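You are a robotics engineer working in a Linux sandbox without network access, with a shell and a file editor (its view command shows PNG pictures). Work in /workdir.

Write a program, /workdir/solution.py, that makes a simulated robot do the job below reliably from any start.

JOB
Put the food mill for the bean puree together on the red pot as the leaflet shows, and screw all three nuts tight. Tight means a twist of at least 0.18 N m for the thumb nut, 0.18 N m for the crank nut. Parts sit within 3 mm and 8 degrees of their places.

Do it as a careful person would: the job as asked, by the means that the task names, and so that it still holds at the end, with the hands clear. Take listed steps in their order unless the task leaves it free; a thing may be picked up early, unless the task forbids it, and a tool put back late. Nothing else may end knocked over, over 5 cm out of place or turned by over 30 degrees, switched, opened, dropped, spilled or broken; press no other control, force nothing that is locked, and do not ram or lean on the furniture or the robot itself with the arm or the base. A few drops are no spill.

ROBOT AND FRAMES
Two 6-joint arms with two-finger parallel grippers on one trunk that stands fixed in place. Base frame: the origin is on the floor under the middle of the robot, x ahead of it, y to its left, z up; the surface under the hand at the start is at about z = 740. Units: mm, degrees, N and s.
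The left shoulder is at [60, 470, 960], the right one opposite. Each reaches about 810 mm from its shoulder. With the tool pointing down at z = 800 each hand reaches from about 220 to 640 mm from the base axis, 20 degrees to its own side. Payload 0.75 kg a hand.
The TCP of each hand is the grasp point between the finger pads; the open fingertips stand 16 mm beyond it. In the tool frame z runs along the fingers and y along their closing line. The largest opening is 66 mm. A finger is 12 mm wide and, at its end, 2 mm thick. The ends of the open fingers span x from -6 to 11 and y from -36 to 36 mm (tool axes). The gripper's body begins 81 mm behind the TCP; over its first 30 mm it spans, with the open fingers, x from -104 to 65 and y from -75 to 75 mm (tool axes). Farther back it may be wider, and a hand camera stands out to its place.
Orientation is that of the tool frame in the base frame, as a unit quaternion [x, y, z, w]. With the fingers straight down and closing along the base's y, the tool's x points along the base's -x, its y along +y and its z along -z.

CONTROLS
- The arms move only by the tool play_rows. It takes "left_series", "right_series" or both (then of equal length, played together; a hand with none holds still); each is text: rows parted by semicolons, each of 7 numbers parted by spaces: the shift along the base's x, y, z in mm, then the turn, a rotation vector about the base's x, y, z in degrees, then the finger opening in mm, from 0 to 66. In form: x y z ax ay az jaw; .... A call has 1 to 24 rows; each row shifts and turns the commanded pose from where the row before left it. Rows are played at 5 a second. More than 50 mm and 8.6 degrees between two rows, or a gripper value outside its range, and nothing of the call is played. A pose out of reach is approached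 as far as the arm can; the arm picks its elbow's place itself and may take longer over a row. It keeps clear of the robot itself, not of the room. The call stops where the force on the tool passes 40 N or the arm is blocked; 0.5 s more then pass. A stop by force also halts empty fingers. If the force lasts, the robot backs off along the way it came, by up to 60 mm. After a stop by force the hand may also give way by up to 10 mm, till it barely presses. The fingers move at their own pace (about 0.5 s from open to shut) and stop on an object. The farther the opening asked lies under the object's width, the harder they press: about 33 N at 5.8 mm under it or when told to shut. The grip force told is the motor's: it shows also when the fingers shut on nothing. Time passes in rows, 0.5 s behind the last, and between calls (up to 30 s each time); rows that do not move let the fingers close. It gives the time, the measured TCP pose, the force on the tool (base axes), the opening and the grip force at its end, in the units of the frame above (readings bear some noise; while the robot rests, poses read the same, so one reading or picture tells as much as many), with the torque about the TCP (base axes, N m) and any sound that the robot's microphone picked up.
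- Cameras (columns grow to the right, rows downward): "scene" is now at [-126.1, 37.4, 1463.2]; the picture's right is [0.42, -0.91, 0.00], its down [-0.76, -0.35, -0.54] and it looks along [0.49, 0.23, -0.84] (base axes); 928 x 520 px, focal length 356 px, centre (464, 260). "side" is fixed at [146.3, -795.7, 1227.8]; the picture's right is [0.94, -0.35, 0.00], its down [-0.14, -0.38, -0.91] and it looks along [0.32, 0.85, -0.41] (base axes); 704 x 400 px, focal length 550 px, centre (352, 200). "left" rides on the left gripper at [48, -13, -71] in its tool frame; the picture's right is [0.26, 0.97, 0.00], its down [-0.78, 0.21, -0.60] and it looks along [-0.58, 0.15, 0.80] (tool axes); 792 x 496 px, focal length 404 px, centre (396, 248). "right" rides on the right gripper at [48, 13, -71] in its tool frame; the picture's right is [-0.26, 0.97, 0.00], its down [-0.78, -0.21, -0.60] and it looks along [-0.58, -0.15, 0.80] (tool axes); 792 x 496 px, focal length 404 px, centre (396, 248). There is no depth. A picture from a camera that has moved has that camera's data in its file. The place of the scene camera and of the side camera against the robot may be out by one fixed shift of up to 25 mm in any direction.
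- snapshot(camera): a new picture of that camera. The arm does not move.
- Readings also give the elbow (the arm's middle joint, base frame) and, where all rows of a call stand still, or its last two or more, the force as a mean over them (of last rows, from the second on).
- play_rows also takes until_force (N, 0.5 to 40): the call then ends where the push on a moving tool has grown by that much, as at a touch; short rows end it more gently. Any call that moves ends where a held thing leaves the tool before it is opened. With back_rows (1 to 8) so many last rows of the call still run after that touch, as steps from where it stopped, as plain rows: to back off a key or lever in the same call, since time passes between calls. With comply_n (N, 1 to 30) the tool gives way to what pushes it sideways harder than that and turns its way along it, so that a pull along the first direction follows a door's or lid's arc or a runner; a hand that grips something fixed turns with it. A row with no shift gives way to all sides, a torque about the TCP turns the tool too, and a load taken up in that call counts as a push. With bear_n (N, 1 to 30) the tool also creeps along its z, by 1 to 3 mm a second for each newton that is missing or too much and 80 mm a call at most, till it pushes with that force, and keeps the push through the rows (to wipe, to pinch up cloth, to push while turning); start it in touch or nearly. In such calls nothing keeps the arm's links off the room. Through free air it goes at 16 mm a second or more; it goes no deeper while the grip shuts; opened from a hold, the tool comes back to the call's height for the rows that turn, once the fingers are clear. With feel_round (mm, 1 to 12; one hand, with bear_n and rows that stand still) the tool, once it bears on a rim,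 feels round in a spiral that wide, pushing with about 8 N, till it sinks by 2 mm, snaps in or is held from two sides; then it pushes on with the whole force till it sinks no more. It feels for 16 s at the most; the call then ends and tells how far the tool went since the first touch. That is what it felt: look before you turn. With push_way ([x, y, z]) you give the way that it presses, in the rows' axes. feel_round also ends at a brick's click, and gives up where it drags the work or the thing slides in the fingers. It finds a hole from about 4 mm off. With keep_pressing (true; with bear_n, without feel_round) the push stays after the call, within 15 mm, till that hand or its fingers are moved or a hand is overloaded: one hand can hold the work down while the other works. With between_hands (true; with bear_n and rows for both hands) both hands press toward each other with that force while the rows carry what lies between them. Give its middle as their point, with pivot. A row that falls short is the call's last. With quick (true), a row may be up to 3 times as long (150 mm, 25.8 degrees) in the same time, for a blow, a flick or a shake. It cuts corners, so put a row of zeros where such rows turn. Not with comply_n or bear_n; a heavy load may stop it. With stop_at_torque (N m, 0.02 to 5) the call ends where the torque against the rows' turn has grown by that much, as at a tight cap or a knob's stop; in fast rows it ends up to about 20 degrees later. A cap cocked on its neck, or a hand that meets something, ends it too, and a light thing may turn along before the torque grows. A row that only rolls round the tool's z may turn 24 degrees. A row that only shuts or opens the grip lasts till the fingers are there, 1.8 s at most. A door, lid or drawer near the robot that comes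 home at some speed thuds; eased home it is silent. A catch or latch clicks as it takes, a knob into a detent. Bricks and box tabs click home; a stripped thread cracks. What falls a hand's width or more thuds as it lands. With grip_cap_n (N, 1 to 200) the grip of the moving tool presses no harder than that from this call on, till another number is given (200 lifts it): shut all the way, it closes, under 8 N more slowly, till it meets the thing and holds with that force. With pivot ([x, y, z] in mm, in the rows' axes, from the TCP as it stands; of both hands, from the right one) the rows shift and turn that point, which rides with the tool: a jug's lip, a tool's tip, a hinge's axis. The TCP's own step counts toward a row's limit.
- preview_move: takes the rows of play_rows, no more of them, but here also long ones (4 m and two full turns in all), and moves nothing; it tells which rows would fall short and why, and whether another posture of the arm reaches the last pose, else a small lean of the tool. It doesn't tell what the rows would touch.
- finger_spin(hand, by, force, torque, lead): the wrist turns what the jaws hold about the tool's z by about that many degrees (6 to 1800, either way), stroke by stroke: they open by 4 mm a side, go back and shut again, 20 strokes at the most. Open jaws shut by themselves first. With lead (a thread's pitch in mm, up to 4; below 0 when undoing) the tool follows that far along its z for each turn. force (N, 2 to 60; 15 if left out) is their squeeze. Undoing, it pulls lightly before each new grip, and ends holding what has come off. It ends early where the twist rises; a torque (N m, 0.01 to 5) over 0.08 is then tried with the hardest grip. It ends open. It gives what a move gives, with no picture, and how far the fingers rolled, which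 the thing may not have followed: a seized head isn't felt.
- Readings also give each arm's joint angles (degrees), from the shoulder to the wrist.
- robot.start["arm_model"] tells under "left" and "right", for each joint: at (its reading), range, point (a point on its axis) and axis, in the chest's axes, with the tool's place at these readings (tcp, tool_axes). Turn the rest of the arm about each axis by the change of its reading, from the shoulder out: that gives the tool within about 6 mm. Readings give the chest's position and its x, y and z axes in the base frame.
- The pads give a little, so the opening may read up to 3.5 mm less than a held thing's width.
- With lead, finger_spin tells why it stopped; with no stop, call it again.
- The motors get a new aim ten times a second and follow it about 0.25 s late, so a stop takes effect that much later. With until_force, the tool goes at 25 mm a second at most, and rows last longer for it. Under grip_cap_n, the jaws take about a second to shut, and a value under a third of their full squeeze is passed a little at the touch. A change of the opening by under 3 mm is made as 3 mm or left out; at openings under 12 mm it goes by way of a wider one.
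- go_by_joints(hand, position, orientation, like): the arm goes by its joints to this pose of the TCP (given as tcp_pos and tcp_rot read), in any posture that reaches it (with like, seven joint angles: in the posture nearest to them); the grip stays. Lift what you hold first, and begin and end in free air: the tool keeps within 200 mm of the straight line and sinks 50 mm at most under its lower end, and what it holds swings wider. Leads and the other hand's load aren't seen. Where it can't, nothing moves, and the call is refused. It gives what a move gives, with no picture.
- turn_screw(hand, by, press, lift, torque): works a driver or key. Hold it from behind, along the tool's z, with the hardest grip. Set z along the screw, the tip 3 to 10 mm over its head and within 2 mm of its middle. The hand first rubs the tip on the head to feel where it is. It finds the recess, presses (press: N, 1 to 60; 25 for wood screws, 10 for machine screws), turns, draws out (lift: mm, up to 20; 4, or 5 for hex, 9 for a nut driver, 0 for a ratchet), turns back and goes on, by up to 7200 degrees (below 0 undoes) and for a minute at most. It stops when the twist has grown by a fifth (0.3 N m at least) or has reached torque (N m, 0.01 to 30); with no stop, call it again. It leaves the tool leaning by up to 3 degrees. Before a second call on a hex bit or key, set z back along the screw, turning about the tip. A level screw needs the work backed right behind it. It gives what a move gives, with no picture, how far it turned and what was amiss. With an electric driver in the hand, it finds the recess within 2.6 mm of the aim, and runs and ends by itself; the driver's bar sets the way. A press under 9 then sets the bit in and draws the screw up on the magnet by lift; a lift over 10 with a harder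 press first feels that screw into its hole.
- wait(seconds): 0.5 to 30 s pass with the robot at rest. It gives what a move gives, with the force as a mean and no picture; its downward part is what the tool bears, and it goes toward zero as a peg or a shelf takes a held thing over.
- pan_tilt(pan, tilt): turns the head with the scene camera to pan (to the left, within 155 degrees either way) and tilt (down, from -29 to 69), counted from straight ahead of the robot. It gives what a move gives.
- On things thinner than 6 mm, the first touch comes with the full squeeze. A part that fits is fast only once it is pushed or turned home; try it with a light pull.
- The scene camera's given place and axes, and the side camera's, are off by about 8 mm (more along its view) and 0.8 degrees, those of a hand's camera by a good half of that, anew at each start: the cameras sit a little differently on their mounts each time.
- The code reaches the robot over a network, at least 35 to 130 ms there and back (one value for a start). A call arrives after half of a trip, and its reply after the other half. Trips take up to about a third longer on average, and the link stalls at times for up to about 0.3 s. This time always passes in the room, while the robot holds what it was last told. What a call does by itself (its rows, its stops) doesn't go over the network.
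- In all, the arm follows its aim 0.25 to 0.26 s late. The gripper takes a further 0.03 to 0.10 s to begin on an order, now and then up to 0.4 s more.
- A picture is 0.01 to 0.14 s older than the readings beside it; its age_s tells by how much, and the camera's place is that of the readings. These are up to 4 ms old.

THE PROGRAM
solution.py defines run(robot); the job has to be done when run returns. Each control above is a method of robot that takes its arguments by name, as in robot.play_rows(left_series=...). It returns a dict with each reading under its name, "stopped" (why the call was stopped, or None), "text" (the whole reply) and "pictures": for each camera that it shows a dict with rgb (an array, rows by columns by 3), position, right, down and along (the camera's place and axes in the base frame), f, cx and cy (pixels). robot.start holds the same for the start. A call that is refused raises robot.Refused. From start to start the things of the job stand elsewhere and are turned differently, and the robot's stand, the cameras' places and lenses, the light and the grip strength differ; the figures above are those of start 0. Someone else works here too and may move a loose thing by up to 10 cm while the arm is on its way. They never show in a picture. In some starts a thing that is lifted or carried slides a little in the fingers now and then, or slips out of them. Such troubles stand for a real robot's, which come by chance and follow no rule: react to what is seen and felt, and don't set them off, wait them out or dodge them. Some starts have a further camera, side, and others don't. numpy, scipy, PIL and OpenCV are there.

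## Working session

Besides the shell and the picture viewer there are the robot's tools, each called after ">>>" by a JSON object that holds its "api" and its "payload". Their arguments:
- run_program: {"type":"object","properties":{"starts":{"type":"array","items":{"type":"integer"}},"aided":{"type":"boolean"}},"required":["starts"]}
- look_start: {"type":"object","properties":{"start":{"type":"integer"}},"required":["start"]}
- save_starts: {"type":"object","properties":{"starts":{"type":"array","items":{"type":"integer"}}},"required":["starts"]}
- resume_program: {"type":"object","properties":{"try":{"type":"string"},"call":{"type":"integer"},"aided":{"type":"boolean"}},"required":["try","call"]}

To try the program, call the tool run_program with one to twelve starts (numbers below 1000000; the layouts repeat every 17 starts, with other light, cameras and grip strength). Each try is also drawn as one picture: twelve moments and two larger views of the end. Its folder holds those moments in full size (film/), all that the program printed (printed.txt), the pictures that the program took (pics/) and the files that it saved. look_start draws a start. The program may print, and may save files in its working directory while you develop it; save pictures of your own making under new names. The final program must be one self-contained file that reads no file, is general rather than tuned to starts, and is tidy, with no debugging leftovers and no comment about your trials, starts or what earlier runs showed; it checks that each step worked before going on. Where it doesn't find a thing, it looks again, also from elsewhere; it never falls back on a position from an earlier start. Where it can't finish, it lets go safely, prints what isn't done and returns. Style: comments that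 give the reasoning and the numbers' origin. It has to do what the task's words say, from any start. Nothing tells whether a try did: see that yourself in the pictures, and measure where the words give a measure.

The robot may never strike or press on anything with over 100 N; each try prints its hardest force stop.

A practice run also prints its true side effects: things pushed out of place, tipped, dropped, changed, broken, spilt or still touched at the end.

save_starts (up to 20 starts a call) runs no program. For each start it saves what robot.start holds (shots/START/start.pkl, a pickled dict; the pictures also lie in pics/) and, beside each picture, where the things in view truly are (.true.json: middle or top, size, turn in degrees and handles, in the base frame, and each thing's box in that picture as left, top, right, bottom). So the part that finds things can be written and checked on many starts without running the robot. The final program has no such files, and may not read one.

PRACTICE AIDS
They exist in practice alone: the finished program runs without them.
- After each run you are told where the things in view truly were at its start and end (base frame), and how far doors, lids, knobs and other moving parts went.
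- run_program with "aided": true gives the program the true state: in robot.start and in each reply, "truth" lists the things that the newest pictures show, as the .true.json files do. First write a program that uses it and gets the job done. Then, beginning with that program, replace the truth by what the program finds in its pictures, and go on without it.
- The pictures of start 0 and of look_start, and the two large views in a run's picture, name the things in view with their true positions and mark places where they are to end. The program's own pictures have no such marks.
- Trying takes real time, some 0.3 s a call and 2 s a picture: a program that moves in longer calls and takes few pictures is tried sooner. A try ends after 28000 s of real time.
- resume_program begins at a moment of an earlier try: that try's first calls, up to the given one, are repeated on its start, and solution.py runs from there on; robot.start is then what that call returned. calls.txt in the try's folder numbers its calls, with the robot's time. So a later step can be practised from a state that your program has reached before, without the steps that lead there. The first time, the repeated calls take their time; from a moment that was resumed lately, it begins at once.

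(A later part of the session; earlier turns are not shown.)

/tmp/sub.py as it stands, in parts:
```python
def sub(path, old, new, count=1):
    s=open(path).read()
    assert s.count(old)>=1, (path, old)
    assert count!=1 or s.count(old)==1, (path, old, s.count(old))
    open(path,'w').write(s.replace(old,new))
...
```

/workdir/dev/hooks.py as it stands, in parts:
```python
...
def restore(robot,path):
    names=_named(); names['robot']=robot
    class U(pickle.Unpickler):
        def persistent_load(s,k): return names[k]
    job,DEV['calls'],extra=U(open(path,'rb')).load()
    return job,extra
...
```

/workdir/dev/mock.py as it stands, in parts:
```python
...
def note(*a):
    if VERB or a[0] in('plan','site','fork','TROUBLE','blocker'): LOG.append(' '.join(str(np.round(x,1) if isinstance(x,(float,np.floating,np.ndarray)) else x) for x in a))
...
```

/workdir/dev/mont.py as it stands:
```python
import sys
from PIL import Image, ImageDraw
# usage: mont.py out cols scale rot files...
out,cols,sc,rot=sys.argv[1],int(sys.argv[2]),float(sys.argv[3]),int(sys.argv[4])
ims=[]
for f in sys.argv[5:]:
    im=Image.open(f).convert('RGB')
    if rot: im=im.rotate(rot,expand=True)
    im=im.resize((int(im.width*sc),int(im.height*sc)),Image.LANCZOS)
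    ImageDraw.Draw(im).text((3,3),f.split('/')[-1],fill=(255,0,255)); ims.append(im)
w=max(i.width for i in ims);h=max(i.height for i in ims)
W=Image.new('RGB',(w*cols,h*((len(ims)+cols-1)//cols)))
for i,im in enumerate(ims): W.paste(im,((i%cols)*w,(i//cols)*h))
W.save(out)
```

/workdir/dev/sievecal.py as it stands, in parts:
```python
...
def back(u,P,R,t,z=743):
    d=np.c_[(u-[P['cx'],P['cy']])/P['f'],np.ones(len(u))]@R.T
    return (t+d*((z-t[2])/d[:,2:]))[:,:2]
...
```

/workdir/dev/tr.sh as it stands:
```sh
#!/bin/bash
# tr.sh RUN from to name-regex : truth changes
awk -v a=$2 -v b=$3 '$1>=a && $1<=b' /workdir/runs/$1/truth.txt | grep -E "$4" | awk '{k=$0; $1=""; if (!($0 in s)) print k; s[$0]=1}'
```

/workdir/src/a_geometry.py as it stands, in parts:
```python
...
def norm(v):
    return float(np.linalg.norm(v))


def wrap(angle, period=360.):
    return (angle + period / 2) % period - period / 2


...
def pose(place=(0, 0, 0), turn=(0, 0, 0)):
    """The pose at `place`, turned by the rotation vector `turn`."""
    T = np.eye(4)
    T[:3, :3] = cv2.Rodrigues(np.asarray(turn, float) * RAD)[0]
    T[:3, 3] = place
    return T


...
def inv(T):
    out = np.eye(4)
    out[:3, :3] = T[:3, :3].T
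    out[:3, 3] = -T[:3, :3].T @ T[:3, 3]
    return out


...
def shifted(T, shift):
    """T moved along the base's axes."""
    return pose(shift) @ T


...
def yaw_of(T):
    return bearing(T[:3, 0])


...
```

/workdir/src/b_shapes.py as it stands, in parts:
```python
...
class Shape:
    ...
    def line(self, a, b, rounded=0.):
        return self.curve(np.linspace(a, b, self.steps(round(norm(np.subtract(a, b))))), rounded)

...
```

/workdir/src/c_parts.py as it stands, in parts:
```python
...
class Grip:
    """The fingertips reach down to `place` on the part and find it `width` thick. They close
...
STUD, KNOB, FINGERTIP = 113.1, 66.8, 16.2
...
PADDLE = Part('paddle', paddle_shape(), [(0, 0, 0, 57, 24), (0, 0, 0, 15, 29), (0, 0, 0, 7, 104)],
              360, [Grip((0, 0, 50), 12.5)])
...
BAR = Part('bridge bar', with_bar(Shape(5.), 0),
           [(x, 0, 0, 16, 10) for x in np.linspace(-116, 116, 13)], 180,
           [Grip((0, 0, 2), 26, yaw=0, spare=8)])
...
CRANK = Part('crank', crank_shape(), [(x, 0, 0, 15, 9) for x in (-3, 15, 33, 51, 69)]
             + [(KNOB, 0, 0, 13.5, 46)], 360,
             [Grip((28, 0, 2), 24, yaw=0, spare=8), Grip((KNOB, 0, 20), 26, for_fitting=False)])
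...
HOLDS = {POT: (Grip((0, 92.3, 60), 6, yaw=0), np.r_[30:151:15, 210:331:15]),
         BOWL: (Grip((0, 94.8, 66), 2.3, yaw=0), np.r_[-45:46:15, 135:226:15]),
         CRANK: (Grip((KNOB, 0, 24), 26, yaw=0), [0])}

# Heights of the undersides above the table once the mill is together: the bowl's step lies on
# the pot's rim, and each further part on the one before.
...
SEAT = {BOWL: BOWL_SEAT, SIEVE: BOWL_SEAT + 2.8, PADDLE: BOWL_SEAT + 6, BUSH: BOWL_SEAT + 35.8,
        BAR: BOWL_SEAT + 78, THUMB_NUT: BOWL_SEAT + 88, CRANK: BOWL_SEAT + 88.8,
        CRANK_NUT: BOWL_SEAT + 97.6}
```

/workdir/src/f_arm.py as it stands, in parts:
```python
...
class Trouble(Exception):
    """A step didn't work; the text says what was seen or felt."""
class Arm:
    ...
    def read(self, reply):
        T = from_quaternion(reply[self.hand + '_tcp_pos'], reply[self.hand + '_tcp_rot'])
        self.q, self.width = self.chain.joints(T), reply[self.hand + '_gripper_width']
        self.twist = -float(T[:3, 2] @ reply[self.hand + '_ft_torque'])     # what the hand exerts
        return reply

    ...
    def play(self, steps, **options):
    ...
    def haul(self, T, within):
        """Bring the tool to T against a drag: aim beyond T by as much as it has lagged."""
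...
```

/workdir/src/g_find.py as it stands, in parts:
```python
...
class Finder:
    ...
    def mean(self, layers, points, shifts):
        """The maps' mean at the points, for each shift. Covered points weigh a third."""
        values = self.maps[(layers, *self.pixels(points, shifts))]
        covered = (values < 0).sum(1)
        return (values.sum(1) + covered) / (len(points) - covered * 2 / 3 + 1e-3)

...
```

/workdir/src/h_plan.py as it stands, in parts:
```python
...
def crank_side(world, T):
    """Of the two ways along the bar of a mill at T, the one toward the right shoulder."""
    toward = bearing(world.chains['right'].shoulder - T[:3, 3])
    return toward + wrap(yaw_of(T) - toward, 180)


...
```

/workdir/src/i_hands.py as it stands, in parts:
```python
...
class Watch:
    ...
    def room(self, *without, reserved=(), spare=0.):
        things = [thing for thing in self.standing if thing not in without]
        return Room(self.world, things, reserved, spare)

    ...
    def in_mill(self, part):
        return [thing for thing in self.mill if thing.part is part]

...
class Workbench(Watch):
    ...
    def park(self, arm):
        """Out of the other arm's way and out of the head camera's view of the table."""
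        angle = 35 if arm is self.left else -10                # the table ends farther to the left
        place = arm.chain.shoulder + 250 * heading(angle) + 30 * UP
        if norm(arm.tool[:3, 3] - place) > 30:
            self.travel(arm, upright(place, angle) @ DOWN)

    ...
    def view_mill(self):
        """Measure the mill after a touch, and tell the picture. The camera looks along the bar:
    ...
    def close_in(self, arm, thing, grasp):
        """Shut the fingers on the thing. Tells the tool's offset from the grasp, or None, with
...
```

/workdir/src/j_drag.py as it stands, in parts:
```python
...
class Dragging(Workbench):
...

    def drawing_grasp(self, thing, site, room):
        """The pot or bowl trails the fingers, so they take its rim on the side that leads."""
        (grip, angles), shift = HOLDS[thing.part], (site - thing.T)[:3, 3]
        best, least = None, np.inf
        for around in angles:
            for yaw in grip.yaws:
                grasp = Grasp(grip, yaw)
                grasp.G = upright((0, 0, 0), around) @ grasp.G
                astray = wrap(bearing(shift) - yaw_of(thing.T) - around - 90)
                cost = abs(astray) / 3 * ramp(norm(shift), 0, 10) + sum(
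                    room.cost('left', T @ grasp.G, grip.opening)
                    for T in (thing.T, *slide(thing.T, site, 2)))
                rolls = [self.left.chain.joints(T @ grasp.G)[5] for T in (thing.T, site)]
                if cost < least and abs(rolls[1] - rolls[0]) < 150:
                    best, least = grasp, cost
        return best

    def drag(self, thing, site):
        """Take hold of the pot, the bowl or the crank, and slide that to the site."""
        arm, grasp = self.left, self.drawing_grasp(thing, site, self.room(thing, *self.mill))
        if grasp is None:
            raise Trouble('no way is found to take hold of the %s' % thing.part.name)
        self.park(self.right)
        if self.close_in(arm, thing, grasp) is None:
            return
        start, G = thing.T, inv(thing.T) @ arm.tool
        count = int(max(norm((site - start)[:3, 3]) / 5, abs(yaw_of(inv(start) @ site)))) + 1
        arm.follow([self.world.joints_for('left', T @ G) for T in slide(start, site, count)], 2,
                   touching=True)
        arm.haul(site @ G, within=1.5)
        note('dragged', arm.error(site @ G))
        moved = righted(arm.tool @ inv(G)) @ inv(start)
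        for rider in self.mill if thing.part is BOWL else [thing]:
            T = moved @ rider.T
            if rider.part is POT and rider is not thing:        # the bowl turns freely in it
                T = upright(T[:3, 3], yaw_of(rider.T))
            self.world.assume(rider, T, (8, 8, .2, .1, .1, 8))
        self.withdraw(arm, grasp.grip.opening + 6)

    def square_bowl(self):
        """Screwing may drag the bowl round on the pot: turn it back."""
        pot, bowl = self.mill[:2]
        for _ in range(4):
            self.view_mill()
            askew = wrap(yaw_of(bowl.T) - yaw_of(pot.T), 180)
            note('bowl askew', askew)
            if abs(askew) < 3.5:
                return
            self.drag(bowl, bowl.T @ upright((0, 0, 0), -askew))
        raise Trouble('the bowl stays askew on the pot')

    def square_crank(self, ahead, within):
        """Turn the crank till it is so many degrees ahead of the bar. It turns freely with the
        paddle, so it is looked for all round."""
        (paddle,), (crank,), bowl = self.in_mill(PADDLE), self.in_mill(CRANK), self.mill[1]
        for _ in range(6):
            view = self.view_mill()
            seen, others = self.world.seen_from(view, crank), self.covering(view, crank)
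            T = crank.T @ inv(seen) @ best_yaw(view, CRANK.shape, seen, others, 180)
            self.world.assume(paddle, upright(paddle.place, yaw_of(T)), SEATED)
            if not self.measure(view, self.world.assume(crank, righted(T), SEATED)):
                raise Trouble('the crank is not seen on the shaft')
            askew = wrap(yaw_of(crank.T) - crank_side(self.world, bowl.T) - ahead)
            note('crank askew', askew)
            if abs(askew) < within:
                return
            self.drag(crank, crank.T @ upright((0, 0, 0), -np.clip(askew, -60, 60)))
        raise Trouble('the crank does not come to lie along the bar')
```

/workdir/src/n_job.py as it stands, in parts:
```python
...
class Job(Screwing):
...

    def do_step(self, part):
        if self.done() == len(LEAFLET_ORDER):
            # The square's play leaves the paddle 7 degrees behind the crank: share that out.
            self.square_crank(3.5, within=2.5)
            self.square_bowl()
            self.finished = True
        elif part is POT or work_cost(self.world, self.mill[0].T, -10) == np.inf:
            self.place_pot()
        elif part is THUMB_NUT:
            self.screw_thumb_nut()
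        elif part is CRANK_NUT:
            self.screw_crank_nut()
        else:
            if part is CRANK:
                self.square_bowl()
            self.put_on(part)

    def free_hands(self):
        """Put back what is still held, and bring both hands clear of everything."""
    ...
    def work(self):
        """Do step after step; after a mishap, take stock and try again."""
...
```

```bash
cd /workdir && cp -r src old/src_027 && cat /tmp/sub.py && python - <<'EOF'
exec(open('/tmp/sub.py').read())
sub('src/c_parts.py','''         CRANK: (Grip((KNOB, 0, 24), 26, yaw=0), [0])}
''','''         CRANK: (Grip((KNOB, 0, 24), 26, yaw=0), [0])}
BY_THE_BAR = (Grip((58, 0, 80), 26, yaw=0, spare=8), [0, 180])     # the bowl, between two nuts
''')
sub('src/j_drag.py','''    def drawing_grasp(self, thing, site, room):
        """The pot or bowl trails the fingers, so they take its rim on the side that leads."""
        (grip, angles), shift = HOLDS[thing.part], (site - thing.T)[:3, 3]
''','''    def drawing_grasp(self, thing, site, room, hold=None):
        """The pot or bowl trails the fingers, so they take its rim on the side that leads."""
        (grip, angles), shift = hold or HOLDS[thing.part], (site - thing.T)[:3, 3]
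''')
sub('src/j_drag.py','''    def drag(self, thing, site):
        """Take hold of the pot, the bowl or the crank, and slide that to the site."""
        arm, grasp = self.left, self.drawing_grasp(thing, site, self.room(thing, *self.mill))
        if grasp is None:
            raise Trouble('no way is found to take hold of the %s' % thing.part.name)
        self.park(self.right)
        if self.close_in(arm, thing, grasp) is None:
            return
        start, G = thing.T, inv(thing.T) @ arm.tool
        count''','''    def drag(self, thing, site, hold=None):
        """Take hold of the pot, the bowl or the crank, and slide that to the site."""
        below = [other for other in self.mill if SEAT.get(other.part, 0) <= SEAT[BAR]]
        arm, move = self.left, inv(thing.T) @ site
        grasp = self.drawing_grasp(thing, site, self.room(thing, *below), hold)
        if grasp is None:
            raise Trouble('no way is found to take hold of the %s' % thing.part.name)
        self.park(self.right)
        offset = self.close_in(arm, thing, grasp)
        if offset is None:
            return
        start, site, G = thing.T, thing.T @ move, grasp.G @ pose(offset)
        count''')
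sub('src/j_drag.py','arm.haul(site @ G, within=1.5)','arm.haul(site @ G, within=.6)')
sub('src/j_drag.py','''    def square_bowl(self):
        """Screwing may drag the bowl round on the pot: turn it back."""''','''    def square_bowl(self, within):
        """Screwing may drag the bowl round on the pot: turn it back."""''')
sub('src/j_drag.py','if abs(askew) < 3.5:','if abs(askew) < within:')
sub('src/j_drag.py','''    def square_crank(self, ahead, within):
        """Turn the crank till it is so many degrees ahead of the bar. It turns freely with the
        paddle, so it is looked for all round."""
        (paddle,), (crank,), bowl = self.in_mill(PADDLE), self.in_mill(CRANK), self.mill[1]
''','''    def centre_bowl(self, within):
        """The bowl has 2.7 mm of play in the pot, and the shaft nearly as much in the bowl. Keep
        these from adding up: bring the point between bowl and shaft on to the pot's axis."""
        pot, bowl, nut = self.mill[0], self.mill[1], self.mill[-1]
        for _ in range(3):
            off = ((bowl.place + nut.place) / 2 - pot.place) * (1, 1, 0)
            note('off centre', off, bowl.place - pot.place, nut.place - pot.place)
            if norm(off) > within:
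                self.drag(bowl, shifted(bowl.T, -off), BY_THE_BAR)
                self.view_mill()

    def square_crank(self, ahead, within):
        """Turn the crank till it is so many degrees ahead of the bar, and of the pot's handles'
        cross line. It turns freely with the paddle, so it is looked for all round."""
        (paddle,), (crank,), (pot, bowl) = self.in_mill(PADDLE), self.in_mill(CRANK), self.mill[:2]
''')
sub('src/j_drag.py','''            askew = wrap(yaw_of(crank.T) - crank_side(self.world, bowl.T) - ahead)
''','''            askew = np.mean([wrap(yaw_of(crank.T) - crank_side(self.world, base.T) - ahead)
                             for base in (pot, bowl)])
''')
sub('src/n_job.py','''            # The square's play leaves the paddle 7 degrees behind the crank: share that out.
            self.square_crank(3.5, within=2.5)
            self.square_bowl()
            self.finished = True
''','''            self.true_up()
''')
sub('src/n_job.py','''                self.square_bowl()
''','''                self.square_bowl(3.)
''')
sub('src/n_job.py','''    def do_step(self, part):''','''    def true_up(self):
        """Screwing has shifted the parts within their play. It has also left the paddle 7.3
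        degrees behind the crank, which is shared out between them. The second round checks."""
        for leeway in (1., 1.5):
            self.square_bowl(2 * leeway)
            self.square_crank(3.65, 2 * leeway)
            self.centre_bowl(leeway)
        self.finished = True

    def do_step(self, part):''')
EOF
python build.py dev/hooks.py; cat dev/mock.py | head -120
```

```text
def sub(path, old, new, count=1):
    s=open(path).read()
    assert s.count(old)>=1, (path, old)
    assert count!=1 or s.count(old)==1, (path, old, s.count(old))
    open(path,'w').write(s.replace(old,new))
def cut(path, a, b):
    """remove and return the text from marker a up to (not including) marker b"""
    s=open(path).read(); i=s.index(a); j=s.index(b,i) if b else len(s)
    open(path,'w').write(s[:i]+s[j:]); return s[i:j]
"""Kinematic dry run: python dev/mock.py LAYOUT[:seed] ... ; fake fits, real planning."""
exec(open('/workdir/dev/sim.py').read())
for _f in sorted(glob.glob('/workdir/src/z_*.py')): exec(compile(open(_f).read(),_f,'exec'))
import time,traceback
VERB=os.environ.get('V'); PSLIP=float(os.environ.get('SLIP',0)); PMOVE=float(os.environ.get('MOVE',0))
def note(*a):
    if VERB or a[0] in('plan','site','fork','TROUBLE','blocker'): LOG.append(' '.join(str(np.round(x,1) if isinstance(x,(float,np.floating,np.ndarray)) else x) for x in a))
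def trace(*a): pass
def checkpoint(*a): pass
Arm.SAG=Arm.SAG*0; Arm.BAND=Arm.BAND*0; Arm.BAND_PER_LOAD=Arm.BAND_PER_LOAD*0
RealFinder=Finder; real_slopes=View.find_slopes
def quat(T):
    r=rotvec(T[:3,:3])*RAD; a=norm(r); return list(np.r_[r/max(a,1e-9)*np.sin(a/2),np.cos(a/2)])
def segdist(a,b,c,d):
    t=np.linspace(0,1,12)[:,None]; P=a+t*(b-a); Q=c+t*(d-c); return np.linalg.norm(P[:,None]-Q,axis=2).min()
def TH(p,T):
    t=Thing(p); t.T=T; return t
class Mock:
    class Refused(Exception): pass
    def __init__(s,n,seed=None):
        s.start=pickle.load(open('/workdir/shots/%d/start.pkl'%n,'rb')); View.find_slopes=real_slopes
        s.w=World(s.start); s.hull=RealFinder(s.w,View('scene',s.start['pictures']['scene'])).table_top()
        f=glob.glob('/workdir/runs/018_start%d/survey.pkl'%n)
        if f:
            p=dict(pickle.load(open(f[0],'rb'))[1][0][1]); p['rgb']=cv2.imdecode(p['rgb'],1); s.hull=RealFinder(s.w,View('scene',p)).table_top()
        View.find_slopes=lambda v:None
        s.parts=[[p,T] for p,T in layout_things(n)]
        L=leaflet(n); pot=[T for p,T in s.parts if p is POT][0]
        s.parts.append([LEAFLET,upright((*L['centre'][:2],740),L['yaw']) if L['centre'][0]<1500 else upright((pot[0,3]+300,pot[1,3],740),-90)])
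        s.rng=np.random.default_rng(seed); s.ev=np.random.default_rng(n+100*(seed or 0))
        if seed is not None: s.shuffle()
        s.first=[(p,T.copy()) for p,T in s.parts]
        s.T={h:from_quaternion(s.start[h+'_tcp_pos'],s.start[h+'_tcp_rot']) for h in('left','right')}
        s.C=dict(s.T); s.width={'left':66.,'right':66.}; s.held={'left':None,'right':None}; s.calls=s.rows=s.pics=0; s.warned={}; s.turn={}; s.twist=0
    def shuffle(s):
        for e in s.parts:
            if e[0] is LEAFLET: continue
            for _ in range(200):
                big=e[0] in(POT,BOWL)
                T=upright(e[1][:3,3]+np.r_[s.rng.uniform(-1,1,2)*(35 if big else 80),0],yaw_of(e[1])+s.rng.uniform(-1,1)*(20 if big or e[0] is BAR else 180))
                room=Room(s.w,[TH(p,t) for p,t in s.parts if t is not e[1]])
                B=bodies_at(e[0],T)
                if room.gap_round(e[0],T)>22 and all(cv2.pointPolygonTest(s.hull,tuple(b[:2]),True)>min(b[3],60) for b in B) and min(norm((T[:3,3]-c.shoulder)[:2]) for c in s.w.chains.values())<680: e[1]=T; break
    def warn(s,key,text,val):
        if key not in s.warned: s.warned[key]=[val,len(LOG),text]; LOG.append('')
        w=s.warned[key]
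        if val<=w[0]: w[0]=val; LOG[w[1]]='   !! %s %.1f (call %d)'%(text,val,s.calls)
    def reply(s,stopped=None):
        s.calls+=1; o={'stopped':stopped,'t':0,'pictures':{}}
        for h,T in s.T.items(): o.update({h+'_tcp_pos':list(T[:3,3]),h+'_tcp_rot':quat(T),h+'_gripper_width':s.width[h],h+'_ft_torque':list(-T[:3,2]*s.twist),h+'_wrist_force':[0,0,0]})
        return o
    def check(s,h):
        T=s.T[h]; held=s.held[h]; c=s.w.chains[h]; q=c.joints(T)
        if c.stretch(T)>598: s.warn((h,'reach',s.pics),h+' stretch',-c.stretch(T))
        if np.any(q<c.limits[:,0]+2) or np.any(q>c.limits[:,1]-2): s.warn((h,'lim',s.pics),h+' limit %s'%q.round(),0)
        for e in s.parts:
            if held and e is held[0] or norm((e[1]-T)[:2,3])>420: continue
            R=Room(s.w,[TH(e[0],e[1])]); R.rings=R.rings[2:]
            near=norm((e[1]-T)[:2,3])<(130 if e[0] in(BOWL,POT) else 75 if e[0] is CRANK else 14)
            g=R.gaps(T,s.width[h])[:-1]
            if len(g) and g.min()<(-1 if near else 3): s.warn((h,e[0].name,s.pics),'%s hand near %s'%(h,e[0].name),g.min())
            if held and held[0][0] is not POT and norm((held[0][1]-s.pot()[1])[:2,3])>5 and not(held[0][0] is THUMB_NUT and 105<norm((held[0][1]-s.pot()[1])[:2,3])<121) or held and held[0][0] is POT:
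                B=bodies_at(*held[0]); rr=R.rings[R.rings[:,4]>held[0][1][2,3]-3]
                if len(rr):
                    d=(np.hypot(B[:,:1]-rr[:,0],B[:,1:2]-rr[:,1])-B[:,3:4]-rr[:,3]).min()
                    if d<3: s.warn((h,'load',e[0].name,s.pics),'%s load near %s'%(held[0][0].name,e[0].name),d)
        g=Room(s.w,[]).gaps(T,s.width[h]).min()
        if g<4: s.warn((h,'stand',s.pics),h+' hand near stand',g)
        o='left' if h=='right' else 'right'
        if norm((s.T[o]-T)[:3,3])<330:
            d=np.linalg.norm(carried(T,hand_points(round(s.width[h])))[:,None]-carried(s.T[o],hand_points(round(s.width[o]))),axis=2).min()
            if d<14: s.warn(('hands',),'hands close',d)
    def floor(s,e):
        d=norm((e[1]-s.pot()[1])[:2,3])
        if e[0] is POT or abs(d-STUD*(e[0] is THUMB_NUT))>8: return 740.
        return 740+SEAT[e[0]]+max(ON_THREAD.get(e[0],0)*(1-s.turn.get(id(e),0)/2160),0)
    def pot(s): return [e for e in s.parts if e[0] is POT][0]
    def play_rows(s,left_series=None,right_series=None,**opt):
        h='left' if left_series else 'right'; rows=[[float(x) for x in r.split()] for r in (left_series or right_series).split(';')]
        assert len(rows)<=24
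        for r in rows:
            r=np.array(r); T=s.C[h]; roll=norm(np.cross(r[3:6],T[:3,2]))<.5 and norm(r[:3])<.1; s.rows+=1
            assert norm(r[:3])<=50 and norm(r[3:6])<=(24 if roll else 8.6) and 0<=r[6]<=66,r
            N=pose(turn=r[3:6])@T; N[:3,3]=T[:3,3]+r[:3]; s.C[h]=N; held=s.held[h]
            if held: N=shifted(N,UP*max(s.floor(held[0])-(N@held[1])[2,3],0))
            s.T[h]=N
            if held and held[0][0] is not POT and not roll and s.ev.random()<PSLIP and (N@held[1])[2,3]>s.floor(held[0])+8:
                e=held[0]; e[1]=upright((*e[1][:2,3],s.floor(e)),yaw_of(e[1])); LOG.append('EVENT slip %s at %s'%(e[0].name,e[1][:3,3].round()))
                if s.floor(e)==740:
                    for _ in range(99):
                        if Room(s.w,[TH(p,t) for p,t in s.parts if t is not e[1]]).gap_round(e[0],e[1])>3: break
                        e[1]=shifted(e[1],np.r_[s.ev.normal(0,15,2),0])
                s.held[h]=None; s.width[h]=0.3; s.C[h]=N; return s.reply('x'*20+'the held thing left')
            if not held and not roll and norm(r[:3])>25 and s.ev.random()<PMOVE:
                e=s.parts[s.ev.integers(len(s.parts)-1)]
                if e[1][2,3]<741 and not(e[0] is POT and any(T[2,3]>745 for p,T in s.parts)):
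                    for _ in range(50):
                        T=shifted(e[1],heading(s.ev.uniform(0,360))*s.ev.uniform(30,100)); B=bodies_at(e[0],T)
                        if Room(s.w,[TH(p,t) for p,t in s.parts if t is not e[1]]).gap_round(e[0],T)>15 and all(cv2.pointPolygonTest(s.hull,tuple(b[:2]),True)>min(b[3],60) for b in B):
                            LOG.append('EVENT move %s by %s'%(e[0].name,(T-e[1])[:2,3].round())); e[1]=T; break
            if held and r[6]>s.width[h]+1:
                e=held[0]
                e[1]=upright((*e[1][:2,3],s.floor(e)),yaw_of(e[1])); s.held[h]=held=None
            if not held:
                s.width[h]=r[6]
                if r[6]==0:
                    tip=carried(N,PAD); best=[]
                    for e in s.parts:
                        p=carried(inv(e[1]),tip)
                        if e[0] is POT: best.append((abs(norm(p[:2])-92)+abs(p[2]-68),e,6))
                        if e[0] is BOWL: best.append((abs(norm(p[:2])-94.8)+abs(p[2]-73),e,2.3))
                        if e[0] is BAR: best.append((abs(p[1])+max(abs(p[0])-100,0)+abs(p[2]-8),e,26))
                        best+=[(norm(p-g.place-7*UP),e,g.width) for g in e[0].grips]
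                    d,e,w=min(best,key=lambda b:b[0])
                    if d<12: s.held[h]=held=(e,inv(N)@e[1]); s.width[h]=w-1
            s.twist=.07 if roll and norm(r[3:6])>.1 else 0
            if held:
                e=held[0]; was=e[1]; e[1]=N@held[1]
                if e[0] is BOWL and s.width[h]<3:
                    D=righted(e[1])@inv(righted(was)); D[2,3]=0
```

```bash
cd /workdir && ls dev; grep -l restore dev/*.py; cat build.py; tail -5 runs/027_start61/calls.txt; grep "checkpoint 10" runs/027_start6[01]/notes.txt runs/027_start50/notes.txt; sed -n 799,803p runs/027_start60/calls.txt | cut -c1-150
```

```text
base0.py
dims.json
dims.py
fit0.py
fitdims.py
fs.py
hooks.py
kin0.py
layouts.py
lib.py
lm.py
mock.py
mont.py
runpics.py
servo.py
sievecal.py
sim.py
surv.py
t1.py
t2.py
t3.py
t4.py
t_creep.py
t_dead.py
t_end.py
t_find.py
t_find2.py
t_fing.py
t_held.py
t_hold.py
t_loc.py
t_mill.py
t_mount.py
t_off.py
t_prev.py
t_servo.py
t_surv.py
t_survey.py
t_twist.py
tr.sh
dev/hooks.py
dev/t1.py
dev/t4.py
dev/t_dead.py
dev/t_held.py
dev/t_mill.py
dev/t_off.py
import sys,glob,re,ast
# build.py final | build.py [extra files...]: concatenates src/ (and development extras) into solution.py
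final=sys.argv[1:]==['final']
text=''.join(open(f).read() for f in sorted(glob.glob('/workdir/src/[0a-z]_*.py'))+([] if final else sys.argv[1:]))
if final:
    text=''.join(l for l in text.splitlines(True) if not re.match(r'\s*(if thing is not former: )?(note|trace|checkpoint)\(',l))
    for i,l in enumerate(text.splitlines()):
        if len(l)>100: print('long',i+1,len(l),l.strip()[:70])
    assert not re.search(r'(?<!np.)\b(note|trace|checkpoint)\(',text)
    # names that are bound but never used
    tree=ast.parse(text)
    for f in ast.walk(tree):
        if isinstance(f,ast.FunctionDef):
            names=[n for n in ast.walk(f) if isinstance(n,ast.Name)]
            used={n.id for n in names if isinstance(n.ctx,ast.Load)}
            for x in {n.id for n in names if isinstance(n.ctx,ast.Store)}|{a.arg for a in f.args.args}:
                if x not in used and x not in('_','self'): print('unused',x,'in',f.name)
    for w in set(re.findall(r'(?:def|class) (\w+)',text))|set(re.findall(r'\b[A-Z][A-Z_]{2,}\b',text))|set(re.findall(r'self\.(\w+)',text)):
        if len(re.findall(r'\b%s\b'%w,text))==1 and w not in('run',): print('once',w)
open('/workdir/solution.py','w').write(text)
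compile(text,'solution.py','exec')
814 1580.3 s play_rows
815 1581.1 s play_rows
816 1586.1 s play_rows
817 1587.3 s play_rows
818 1588.1 s play_rows
runs/027_start60/notes.txt:[801 1591s] === checkpoint 10_0 call 801 cpu 167
runs/027_start61/notes.txt:[794 1546s] === checkpoint 10_0 call 794 cpu 171
runs/027_start50/notes.txt:[845 1615s] === checkpoint 10_1 call 845 cpu 210
799 1585.0 s play_rows
800 1590.4 s play_rows
801 1591.2 s play_rows
802 1596.3 s play_rows
803 1596.5 s snapshot
```

```bash
cd /workdir && sed -n 1,22p runs/027_start59/notes.txt; awk '$1>=15 && $1<=30' runs/027_start59/fits.txt; ls runs/027_start59/fit_00[12]*
```

```text
[4 10s] found pot worth 0.18 [582.8  232.95 739.91] 91.75 None
[4 10s] found leaflet worth 0.32 [888.67 321.71 739.92] -96.53 None
[4 10s] found paddle worth 0.31 [603.13  -3.84 739.82] 173.37 None
[4 10s] found sieve disc worth 0.36 [ 655.94 -211.98  739.82] -0.06 None
[4 10s] found bridge bar worth 0.48 [423.06 343.06 739.87] 85.35 None
[4 10s] found crank worth 0.4 [450.19   1.38 739.87] 111.22 None
[4 10s] found spacer bush worth 0.4 [425.66 -47.48 739.96] -0.0 None
[4 10s] found crank nut worth 0.38 [ 447.01 -253.06  739.99] -0.0 None
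[4 10s] found thumb nut worth 0.54 [371.81 -15.2  739.92] -0.0 None
[4 10s] found thumb nut worth 0.46 [505.43  -0.03 739.88] -0.0 None
[6 29s] site pot at [584.41 232.41] 91.84 to [400. 228.] 76.84 ['bridge bar']
[6 29s] blocker bridge bar
[8 59s] plan bridge bar ('left', 0, 0, 0, array([478., 458.]))
[18 76s] gripped bridge bar 25.5 [-0.44  0.    1.21]
[20 79s]   in hand was [ 1.94  0.   16.99] [0. 0. 0.]
[23 85s]   in hand was [ 2.01  0.01 17.27] [-0.05  0.28  0.05]
[23 85s] TROUBLE the bridge bar is not seen in the fingers
[30 100s] set down -0.96
[37 110s] found mill bowl worth 0.25 [619.13 528.32 740.36] 82.25 None
[37 110s] === checkpoint 0_1 call 37 cpu 46
[40 118s] site pot at [584.22 230.11] 92.81 to [388. 228.] 92.81 ['bridge bar']
[40 118s] blocker bridge bar
20 left bridge bar held OK sup 0.87 shown 0.74 [ 0.01 -0.03 -0.3  -0.05 -0.28  0.05]
23 left bridge bar held -- sup 0.12 shown 0.58 [-0.99 -0.27 -0.19  0.01 -0.54 -3.2 ]
runs/027_start59/fit_0011.jpg
runs/027_start59/fit_0014.jpg
runs/027_start59/fit_0020.jpg
runs/027_start59/fit_0023.jpg
```

```bash
cd /workdir && python dev/mont.py /tmp/a.png 2 0.5 0 runs/027_start59/fit_0020.jpg runs/027_start59/fit_0023.jpg; dev/tr.sh 027_start59 17 36 'bar'; awk '$1>=17 && $1<=34' runs/027_start59/replies.txt | cut -c1-150
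cat > dev/t_res.py <<'EOF'


def main(robot):
    import glob
    here=robot.start['t']
    for f in glob.glob('/workdir/runs/%s/notes.txt'%RES_RUN):
        for l in open(f):
            if '=== checkpoint %s'%RES_CK in l and abs(float(l.split()[1][:-2])-here)<3:
                job,_=restore(robot,f.replace('notes.txt','ck_%s.pkl'%l.split()[4]))
                for arm in (job.left,job.right): arm.read(robot.start)
                job.work(); job.free_hands(); print('finished',job.finished,f); return
    print('no checkpoint',here)
RES_RUN,RES_CK='027*','10_'
EOF
python build.py dev/hooks.py dev/t_res.py
```

```text
17 bridge bar [422.0, 335.0, 745.0] yaw -94.0 tilt 0 [740.0, 750.0]
18 bridge bar [422.0, 334.0, 745.0] yaw -94.0 tilt 0 [740.0, 750.0]
19 bridge bar [422.0, 333.0, 871.0] yaw -94.0 tilt 0 [866.0, 876.0]
21 bridge bar [485.0, 457.0, 871.0] yaw -166.0 tilt 1 [865.0, 878.0]
22 bridge bar [486.0, 457.0, 794.0] yaw -167.0 tilt 23 [740.0, 848.0]
25 bridge bar [475.0, 458.0, 882.0] yaw -167.0 tilt 22 [831.0, 932.0]
26 bridge bar [476.0, 458.0, 894.0] yaw -167.0 tilt 21 [844.0, 944.0]
27 bridge bar [423.0, 333.0, 896.0] yaw -95.0 tilt 23 [842.0, 949.0]
28 bridge bar [422.0, 328.0, 787.0] yaw -95.0 tilt 20 [740.0, 834.0]
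29 bridge bar [421.0, 329.0, 773.0] yaw -95.0 tilt 13 [740.0, 805.0]
30 bridge bar [421.0, 331.0, 765.0] yaw -95.0 tilt 10 [740.0, 791.0]
31 bridge bar [422.0, 333.0, 745.0] yaw -95.0 tilt 0 [740.0, 750.0]
17 play_rows 74.6 L 422.00 332.50 756.30 21.70 29.10 0.00 113.30 -2.90 35.90 104.60 42.20 0.00 1.60 0.50 0.80 -0.09 -0.03 -0.03 R 304.10 -514.00 988.0
18 play_rows 76.1 L 422.10 332.30 756.20 21.70 29.00 0.00 113.30 -2.90 35.80 104.70 25.50 24.10 3.40 -1.10 4.20 0.11 0.15 -0.03 R 304.10 -514.20 987.8
19 play_rows 78.9 L 422.70 332.90 882.50 21.80 13.10 0.00 108.40 -2.60 56.80 104.40 25.50 24.30 -0.20 -0.20 -6.30 -0.01 -0.07 0.04 R 304.10 -514.20 98
21 play_rows 82.3 L 487.70 457.80 882.90 2.60 19.90 0.00 97.70 -2.20 61.30 13.50 25.50 24.60 -6.70 -0.90 -1.90 0.07 -0.02 0.06 R 304.10 -514.20 987.90
22 play_rows 85.4 L 493.40 457.70 784.60 2.40 30.70 0.00 101.90 -2.50 44.90 13.20 21.80 22.00 0.70 -0.60 9.90 -0.02 0.19 0.08 R 304.10 -514.20 987.90 
24 play_rows 86.5 L 493.30 457.70 784.50 2.40 30.80 0.00 101.90 -2.50 44.90 13.20 21.80 22.70 0.20 -2.00 9.70 0.03 0.12 0.04 R 304.10 -514.20 987.90 -
25 play_rows 88.7 L 482.60 460.20 872.20 2.50 20.50 0.00 99.10 -2.80 60.10 13.10 21.80 22.70 -0.10 -0.20 -6.30 -0.04 -0.06 -0.05 R 304.10 -514.20 987.
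26 play_rows 90.0 L 483.80 459.70 884.20 2.50 19.80 0.00 97.70 -2.60 62.50 13.10 21.80 22.00 -0.20 0.00 -6.20 0.06 -0.08 0.04 R 304.10 -514.20 987.90 
27 play_rows 93.4 L 423.90 337.60 886.00 21.20 12.90 0.00 107.90 -2.80 58.00 104.30 21.80 22.20 8.10 -1.50 -2.50 0.06 0.04 -0.14 R 304.10 -514.20 987.
28 play_rows 96.0 L 421.90 331.30 777.20 21.90 25.90 0.00 113.20 -2.60 39.00 104.60 21.80 23.10 1.90 0.50 0.10 -0.03 0.04 -0.03 R 304.10 -514.20 987.9
29 play_rows 97.9 L 421.60 331.70 762.90 21.60 28.10 0.00 113.30 -2.10 37.00 103.80 21.80 22.50 0.70 -1.50 1.90 -0.02 0.00 0.01 R 304.10 -514.20 988.0
30 play_rows 100.3 L 421.50 333.50 755.60 21.50 29.10 0.00 113.40 -2.60 35.90 104.00 21.80 22.20 -1.90 -0.50 10.50 -0.01 0.33 -0.09 R 304.10 -514.20 9
31 play_rows 101.2 L 425.10 333.10 755.80 21.20 29.10 0.00 113.30 -2.30 35.10 104.00 39.20 0.10 -2.30 -0.20 7.80 0.03 0.05 0.04 R 304.10 -514.20 988.0
32 play_rows 103.6 L 425.60 335.50 882.30 21.30 12.90 0.00 108.70 -2.50 55.80 104.10 40.00 0.00 0.20 0.60 -3.70 -0.11 -0.01 -0.06 R 304.10 -514.20 988
33 play_rows 104.5 L 425.60 335.80 882.80 21.30 12.90 0.00 108.70 -2.60 56.00 104.30 65.90 0.00 0.30 0.30 -3.90 0.01 -0.01 -0.10 R 304.10 -514.30 988.
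34 play_rows 108.3 L 270.10 622.60 993.00 -34.10 -18.20 0.00 121.90 -2.50 74.90 -1.60 65.90 0.00 5.30 2.10 1.20 -0.03 -0.04 0.11 R 304.10 -514.30 988.
```

View /tmp/a.png

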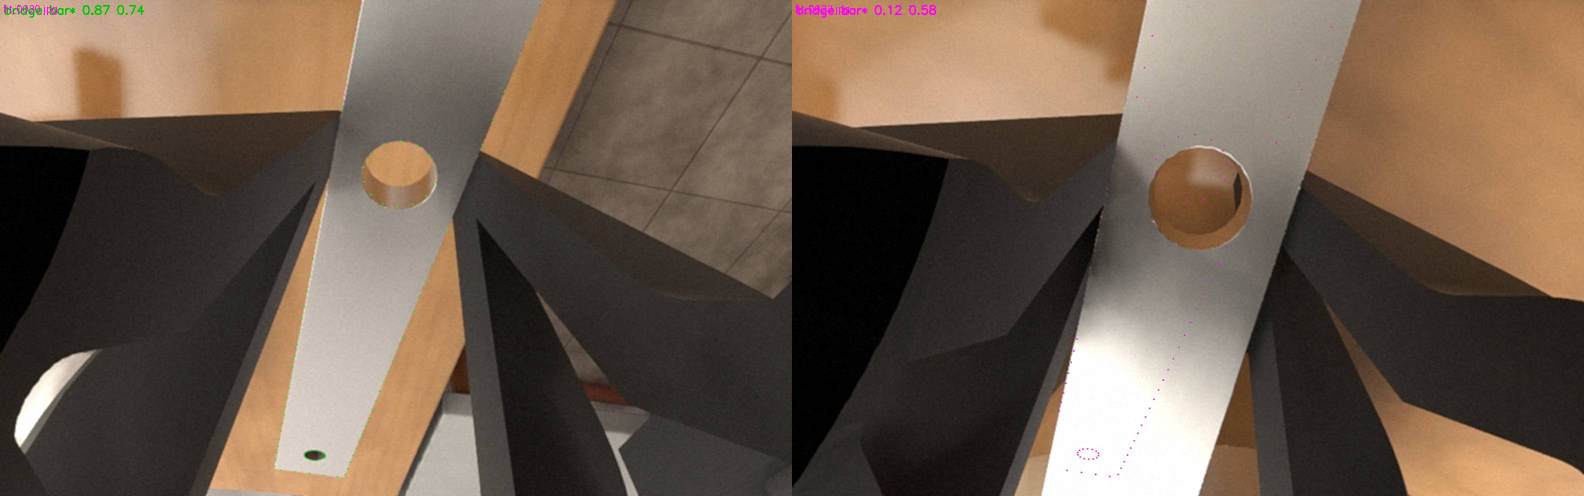

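```bash
cd /workdir && ls runs/027_start59/pics | head -12; grep -E "^(1|4|22|25|37) mill bowl" runs/027_start59/truth.txt; for d in runs/026* runs/027*; do echo -n "${d:5}: "; grep " found " $d/notes.txt | awk -F'[][ ]' '$2>4 {print $2, $6,$7, ($0 ~ /None$/ ? "NEW":"moved")}' | tr '\n' ';'; echo " first:" $(grep -c "^\[[1-4] .* found " $d/notes.txt); done; cat src/g_find.py
```

```text
000_left.json
000_left.png
000_right.json
000_right.png
000_scene.json
000_scene.png
000_side.json
000_side.png
005_scene.json
005_scene.png
008_left.json
008_left.png
1 mill bowl [631.0, 531.0, 790.0] yaw -100.0 tilt 0 [740.0, 840.0]
4 mill bowl [631.0, 531.0, 790.0] yaw -100.0 tilt 0 [740.0, 840.0]
22 mill bowl [631.0, 532.0, 790.0] yaw -100.0 tilt 0 [740.0, 840.0]
25 mill bowl [631.0, 532.0, 790.0] yaw -100.0 tilt 0 [740.0, 840.0]
37 mill bowl [631.0, 532.0, 790.0] yaw -100.0 tilt 0 [740.0, 840.0]
026_start35:  first: 11
026_start37:  first: 11
026_start38: 120 sieve disc moved; first: 11
026_start40:  first: 11
026_start41: 24 paddle worth NEW;24 crank nut NEW; first: 9
026_start45:  first: 11
026_start47:  first: 11
026_start48: 98 sieve disc moved; first: 11
027_start50: 598 crank worth NEW; first: 11
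027_start51: 78 sieve disc NEW;182 paddle worth NEW;207 paddle worth NEW;360 thumb nut moved;622 crank worth NEW; first: 11
027_start52: 30 sieve disc NEW;30 crank nut NEW; first: 9
027_start53: 153 paddle worth moved; first: 11
027_start54:  first: 11
027_start56: 5 pot worth NEW;5 leaflet worth NEW;5 mill bowl NEW;5 paddle worth NEW;5 sieve disc NEW;5 bridge bar NEW;5 crank worth NEW;5 spacer bush NEW;5 crank nut NEW;5 thumb nut NEW;5 thumb nut NEW;77 pot worth moved;178 sieve disc NEW; first: 0
027_start59: 37 mill bowl NEW; first: 10
027_start60: 135 paddle worth moved; first: 11
027_start61: 67 sieve disc moved; first: 11
027_start63: 14 pot worth moved; first: 11
027_start66: 45 mill bowl NEW;92 sieve disc moved; first: 11
027_start67: 82 sieve disc NEW;158 paddle worth NEW;197 paddle worth moved; first: 11


# ----------------------------------------------------------------------------------------
# Finding parts whose place isn't known: by their edges and colours, and by the calm round them.
# ----------------------------------------------------------------------------------------

PLATFORM = (186., 836.)                         # front edge and top of the plate under the arms
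WORK_AREA = np.array([(170., -620.), (760., 820.)])            # x and y of all that arms reach
LEAFLET_AREA = WORK_AREA + [(400, 0), (200, 0)]                # it stands behind the parts

# Points on each part's surface, by their colour. The parts are looked for in this order.
MARKS = {
    POT: {'red': circle(95.5, 50, 16), 'pale': np.r_[circle(45, 6), circle(88, 60)]},
    LEAFLET: {'pale': [(x, .61 * z - 93, z) for x in (-190, -60, 60, 190) for z in (15, 120, 240)]},
    BOWL: {'dark': [(x, y, 77) for x in (-138, -115, 115, 138) for y in (-7, 7)]},
    PADDLE: {'pale': circle(40, 14, 12), 'dark': circle(10.5, 29.5)},
    SIEVE: {'pale': np.r_[circle(48, 3.5), circle(28, 3.5), circle(11, 3.5)]},
    BAR: {'pale': [(x, 0, 10.2) for x in (-95, -70, -45, -20, 20, 45, 70, 95)]},
    CRANK: {'pale': [(x, y, 9) for x in (14, 28, 42) for y in (-5, 5)],
            'warm': [(KNOB, 0, 46.5)]},
    BUSH: {'pale': np.r_[circle(12.3, 24), circle(9.5, 41.2)]},
    CRANK_NUT: {'red': circle(6, 22.2, 4)},
    THUMB_NUT: {'dark': circle(6, 19, 4)},      # last, since any dark hole looks much like one
}


@functools.lru_cache(maxsize=None)
def surroundings(part):
    """Points on the table, about 13 mm outside the part."""
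    if part is LEAFLET:
        return np.array([(x, -106, 0) for x in np.linspace(-200, 200, 7)]
                        + [(x, .61 * z - 92, z) for x in (-228, 228) for z in range(0, 150, 25)])
    rings = part.bodies
    points = np.vstack([circle(r + 13, 0, 12) + (x, y, 0) for x, y, _, r, _ in rings])
    apart = np.hypot(points[:, :1] - rings[:, 0], points[:, 1:2] - rings[:, 1]) - rings[:, 3]
    points = points[apart.min(1) > 11]
    return points[::len(points) // 16 + 1]


def grid(low, high, step):
    """Points of the plane z = 0, as an array of rows by columns by 3."""
    x, y = (np.arange(low[i], high[i] + step / 4, step) for i in (0, 1))
    return np.stack(np.meshgrid(x, y, [0.], indexing='ij'), -1)[:, :, 0]


class Finder:
    """Maps of one picture, at about 2.5 mm a pixel, in which many poses are scored at once."""

    DIRECTIONS = 8

    def __init__(self, world, view):
        self.table, self.eye = world.table, world.eye(view)
        self.view = view.reduced(min(1., (self.eye[2, 3] - self.table) / view.f / 2))
        dx, dy = self.view.slopes
        edges = []
        for normal in circle(1, 0, 2 * self.DIRECTIONS)[:self.DIRECTIONS]:
            across = ((dx * normal[0] + dy * normal[1]) ** 2).sum(2)
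            along = ((dy * normal[0] - dx * normal[1]) ** 2).sum(2)
            square = across * (across / (across + along + 1e-9)) ** 6
            edges.append(cv2.GaussianBlur(square / (square + (1.5 * FAINT_EDGE) ** 2), (0, 0), 0.7))
        # Steel and plastic are neutral and wood is warm, though hardly so in the window's glare.
        # That glare also greys black parts, so dark means darker than what is round it.
        r, g, b = cv2.GaussianBlur(self.view.rgb.astype(np.float32), (0, 0), 0.6).transpose(2, 0, 1)
        self.warmth, self.rosiness = (r - b) / (r + b + 20), (r - g) / (r + g + 20)
        red, warm = ramp(self.rosiness - .45 * self.warmth, .06, .14), ramp(self.warmth, .07, .19)
        backdrop = cv2.morphologyEx(np.ascontiguousarray(r), cv2.MORPH_CLOSE, np.ones((25, 25)))
        dark, plain = ramp(r / (backdrop + 1), .8, .55), (1 - red) * (1 - warm)
        colours = {'red': red, 'warm': warm * (1 - red), 'dark': plain * dark,
                   'pale': plain * ramp(r / np.median(r), .35, .6) * (1 - .6 * dark),
                   'calm': 1 - np.max(edges, axis=0)}
        self.layer = {name: self.DIRECTIONS + i for i, name in enumerate(colours)}
        self.maps = np.array(edges + list(colours.values()), np.float32)
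        self.cover([(x, y, PLATFORM[1]) for x in (60, PLATFORM[0]) for y in (-560, 560)])

    def cover(self, points):
        """Nothing is to be found within the convex hull of these points."""
        points = carried(inv(self.eye), points)
        if points[:, 2].min() > 20:
            self.view.block(points, 0)
        blocked = self.view.blocked > 0
        blocked[[0, -1]] = blocked[:, [0, -1]] = True
        self.maps[:, blocked] = -1

    def explain(self, part, T):
        """The part is known to be at T: no other can be found in its pixels."""
        if part is LEAFLET:
            return self.cover(carried(T, part.shape.points))
        for x, y, _, radius, top in part.bodies:
            self.cover(carried(T, np.r_[circle(.9 * radius, 0, 12), circle(radius, top, 12)]
                               + (x, y, 0)))

    def pixels(self, points, shifts):
        """Row and column of each point after each shift."""
        back = inv(self.eye)
        seen = (carried(back, points).T[:, None].astype(np.float32)
                + (back[:3, :3] @ shifts.T)[..., None].astype(np.float32))
        zoom = self.view.f / np.maximum(seen[2], 1)
        return tuple(np.clip(seen[i] * zoom + np.float32(self.view.centre[i] + .5), 0,
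                             self.maps.shape[2 - i] - 1).astype(np.int32) for i in (1, 0))

    def mean(self, layers, points, shifts):
        """The maps' mean at the points, for each shift. Covered points weigh a third."""
        values = self.maps[(layers, *self.pixels(points, shifts))]
        covered = (values < 0).sum(1)
        return (values.sum(1) + covered) / (len(points) - covered * 2 / 3 + 1e-3)

    def table_top(self):
        """The outline of the wooden table within the work area."""
        places = grid(*WORK_AREA, 4.)
        where = self.pixels([self.table * UP], places.reshape(-1, 3))
        warmth = self.warmth[where] * (self.rosiness[where] > .03)
        wood = (warmth > .6 * np.percentile(warmth, 80)).reshape(places.shape[:2]).astype(np.uint8)
        wood = cv2.morphologyEx(wood, cv2.MORPH_OPEN, np.ones((13, 13)))       # drops its legs
        return cv2.convexHull(places[wood > 0][:, :2].astype(np.float32))

    def likeness(self, part, T, shifts, colours):
        """How well the colours at these points of the part agree, after each shift."""
        eye, score = (inv(T) @ self.eye)[:3, 3], 1.
        for colour, points in colours.items():
            points = np.array(points, float)
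            points = carried(T, points[~part.shape.hides(points, eye)])
            score = score * (.2 + .8 * self.mean(self.layer[colour], points, shifts))
        return score

    def scores(self, part, T, shifts, most_points):
        """How well the part's edges and colours agree at T, moved by each of the shifts."""
        eye, seen = (inv(T) @ self.eye)[:3, 3], inv(self.eye) @ T
        points, tangents = part.shape.edges(eye)
        keep = np.flatnonzero(~part.shape.hides(points, eye))
        keep = keep[::len(keep) // most_points + 1]
        run = (self.view.project(carried(seen, points[keep] + tangents[keep]))
               - self.view.project(carried(seen, points[keep])))
        layers = np.rint(np.arctan2(-run[:, 0], run[:, 1]) / np.pi * self.DIRECTIONS).astype(int)
        return (self.mean(layers % self.DIRECTIONS, carried(T, points[keep]), shifts)
                * self.likeness(part, T, shifts, MARKS[part]))

    def search(self, part, area, allowed=None):
        """A few likely (score, pose) pairs for the part on the table, with its x and y within
        the area and near the `allowed` outline."""
        def best_of(place, step, shifts, roughly):
            yaws = np.arange(0, part.period or 1, step)
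            if part is LEAFLET:                 # it faces the robot
                yaws = np.arange(-120, -60, 3)
            poses = [upright(place, yaw) for yaw in yaws]
            scores = np.array([self.scores(part, T, shifts, 40 if roughly else 400) for T in poses])
            turn, around = scores.argmax(0), {'calm': surroundings(part)}
            scores = scores.max(0)
            for k in np.unique(turn):
                scores[turn == k] *= self.likeness(part, poses[k], shifts[turn == k], around)
            i = np.argmax(scores)
            return float(scores[i]), shifted(poses[turn[i]], shifts[i])

        step, found = 5 if part is BAR else 12, []
        tile = grid((-80, -80), (75, 75), 5.).reshape(-1, 3)
        for place in grid(area[0] + 80, area[1] + 79, 160.).reshape(-1, 3) + self.table * UP:
            shifts = tile[[np.all(p < area[1]) and (
                allowed is None or cv2.pointPolygonTest(allowed, tuple(p), True) > -25)
                for p in (place + tile)[:, :2]]]
            if len(shifts):
                found.append(best_of(place, step, shifts, True))
        near = grid((-4.5, -4.5), (4.5, 4.5), 1.5).reshape(-1, 3)
        return [best_of(T[:3, 3], step / 2, near, False)
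                for _, T in sorted(found, key=lambda entry: -entry[0])[:3]]
```

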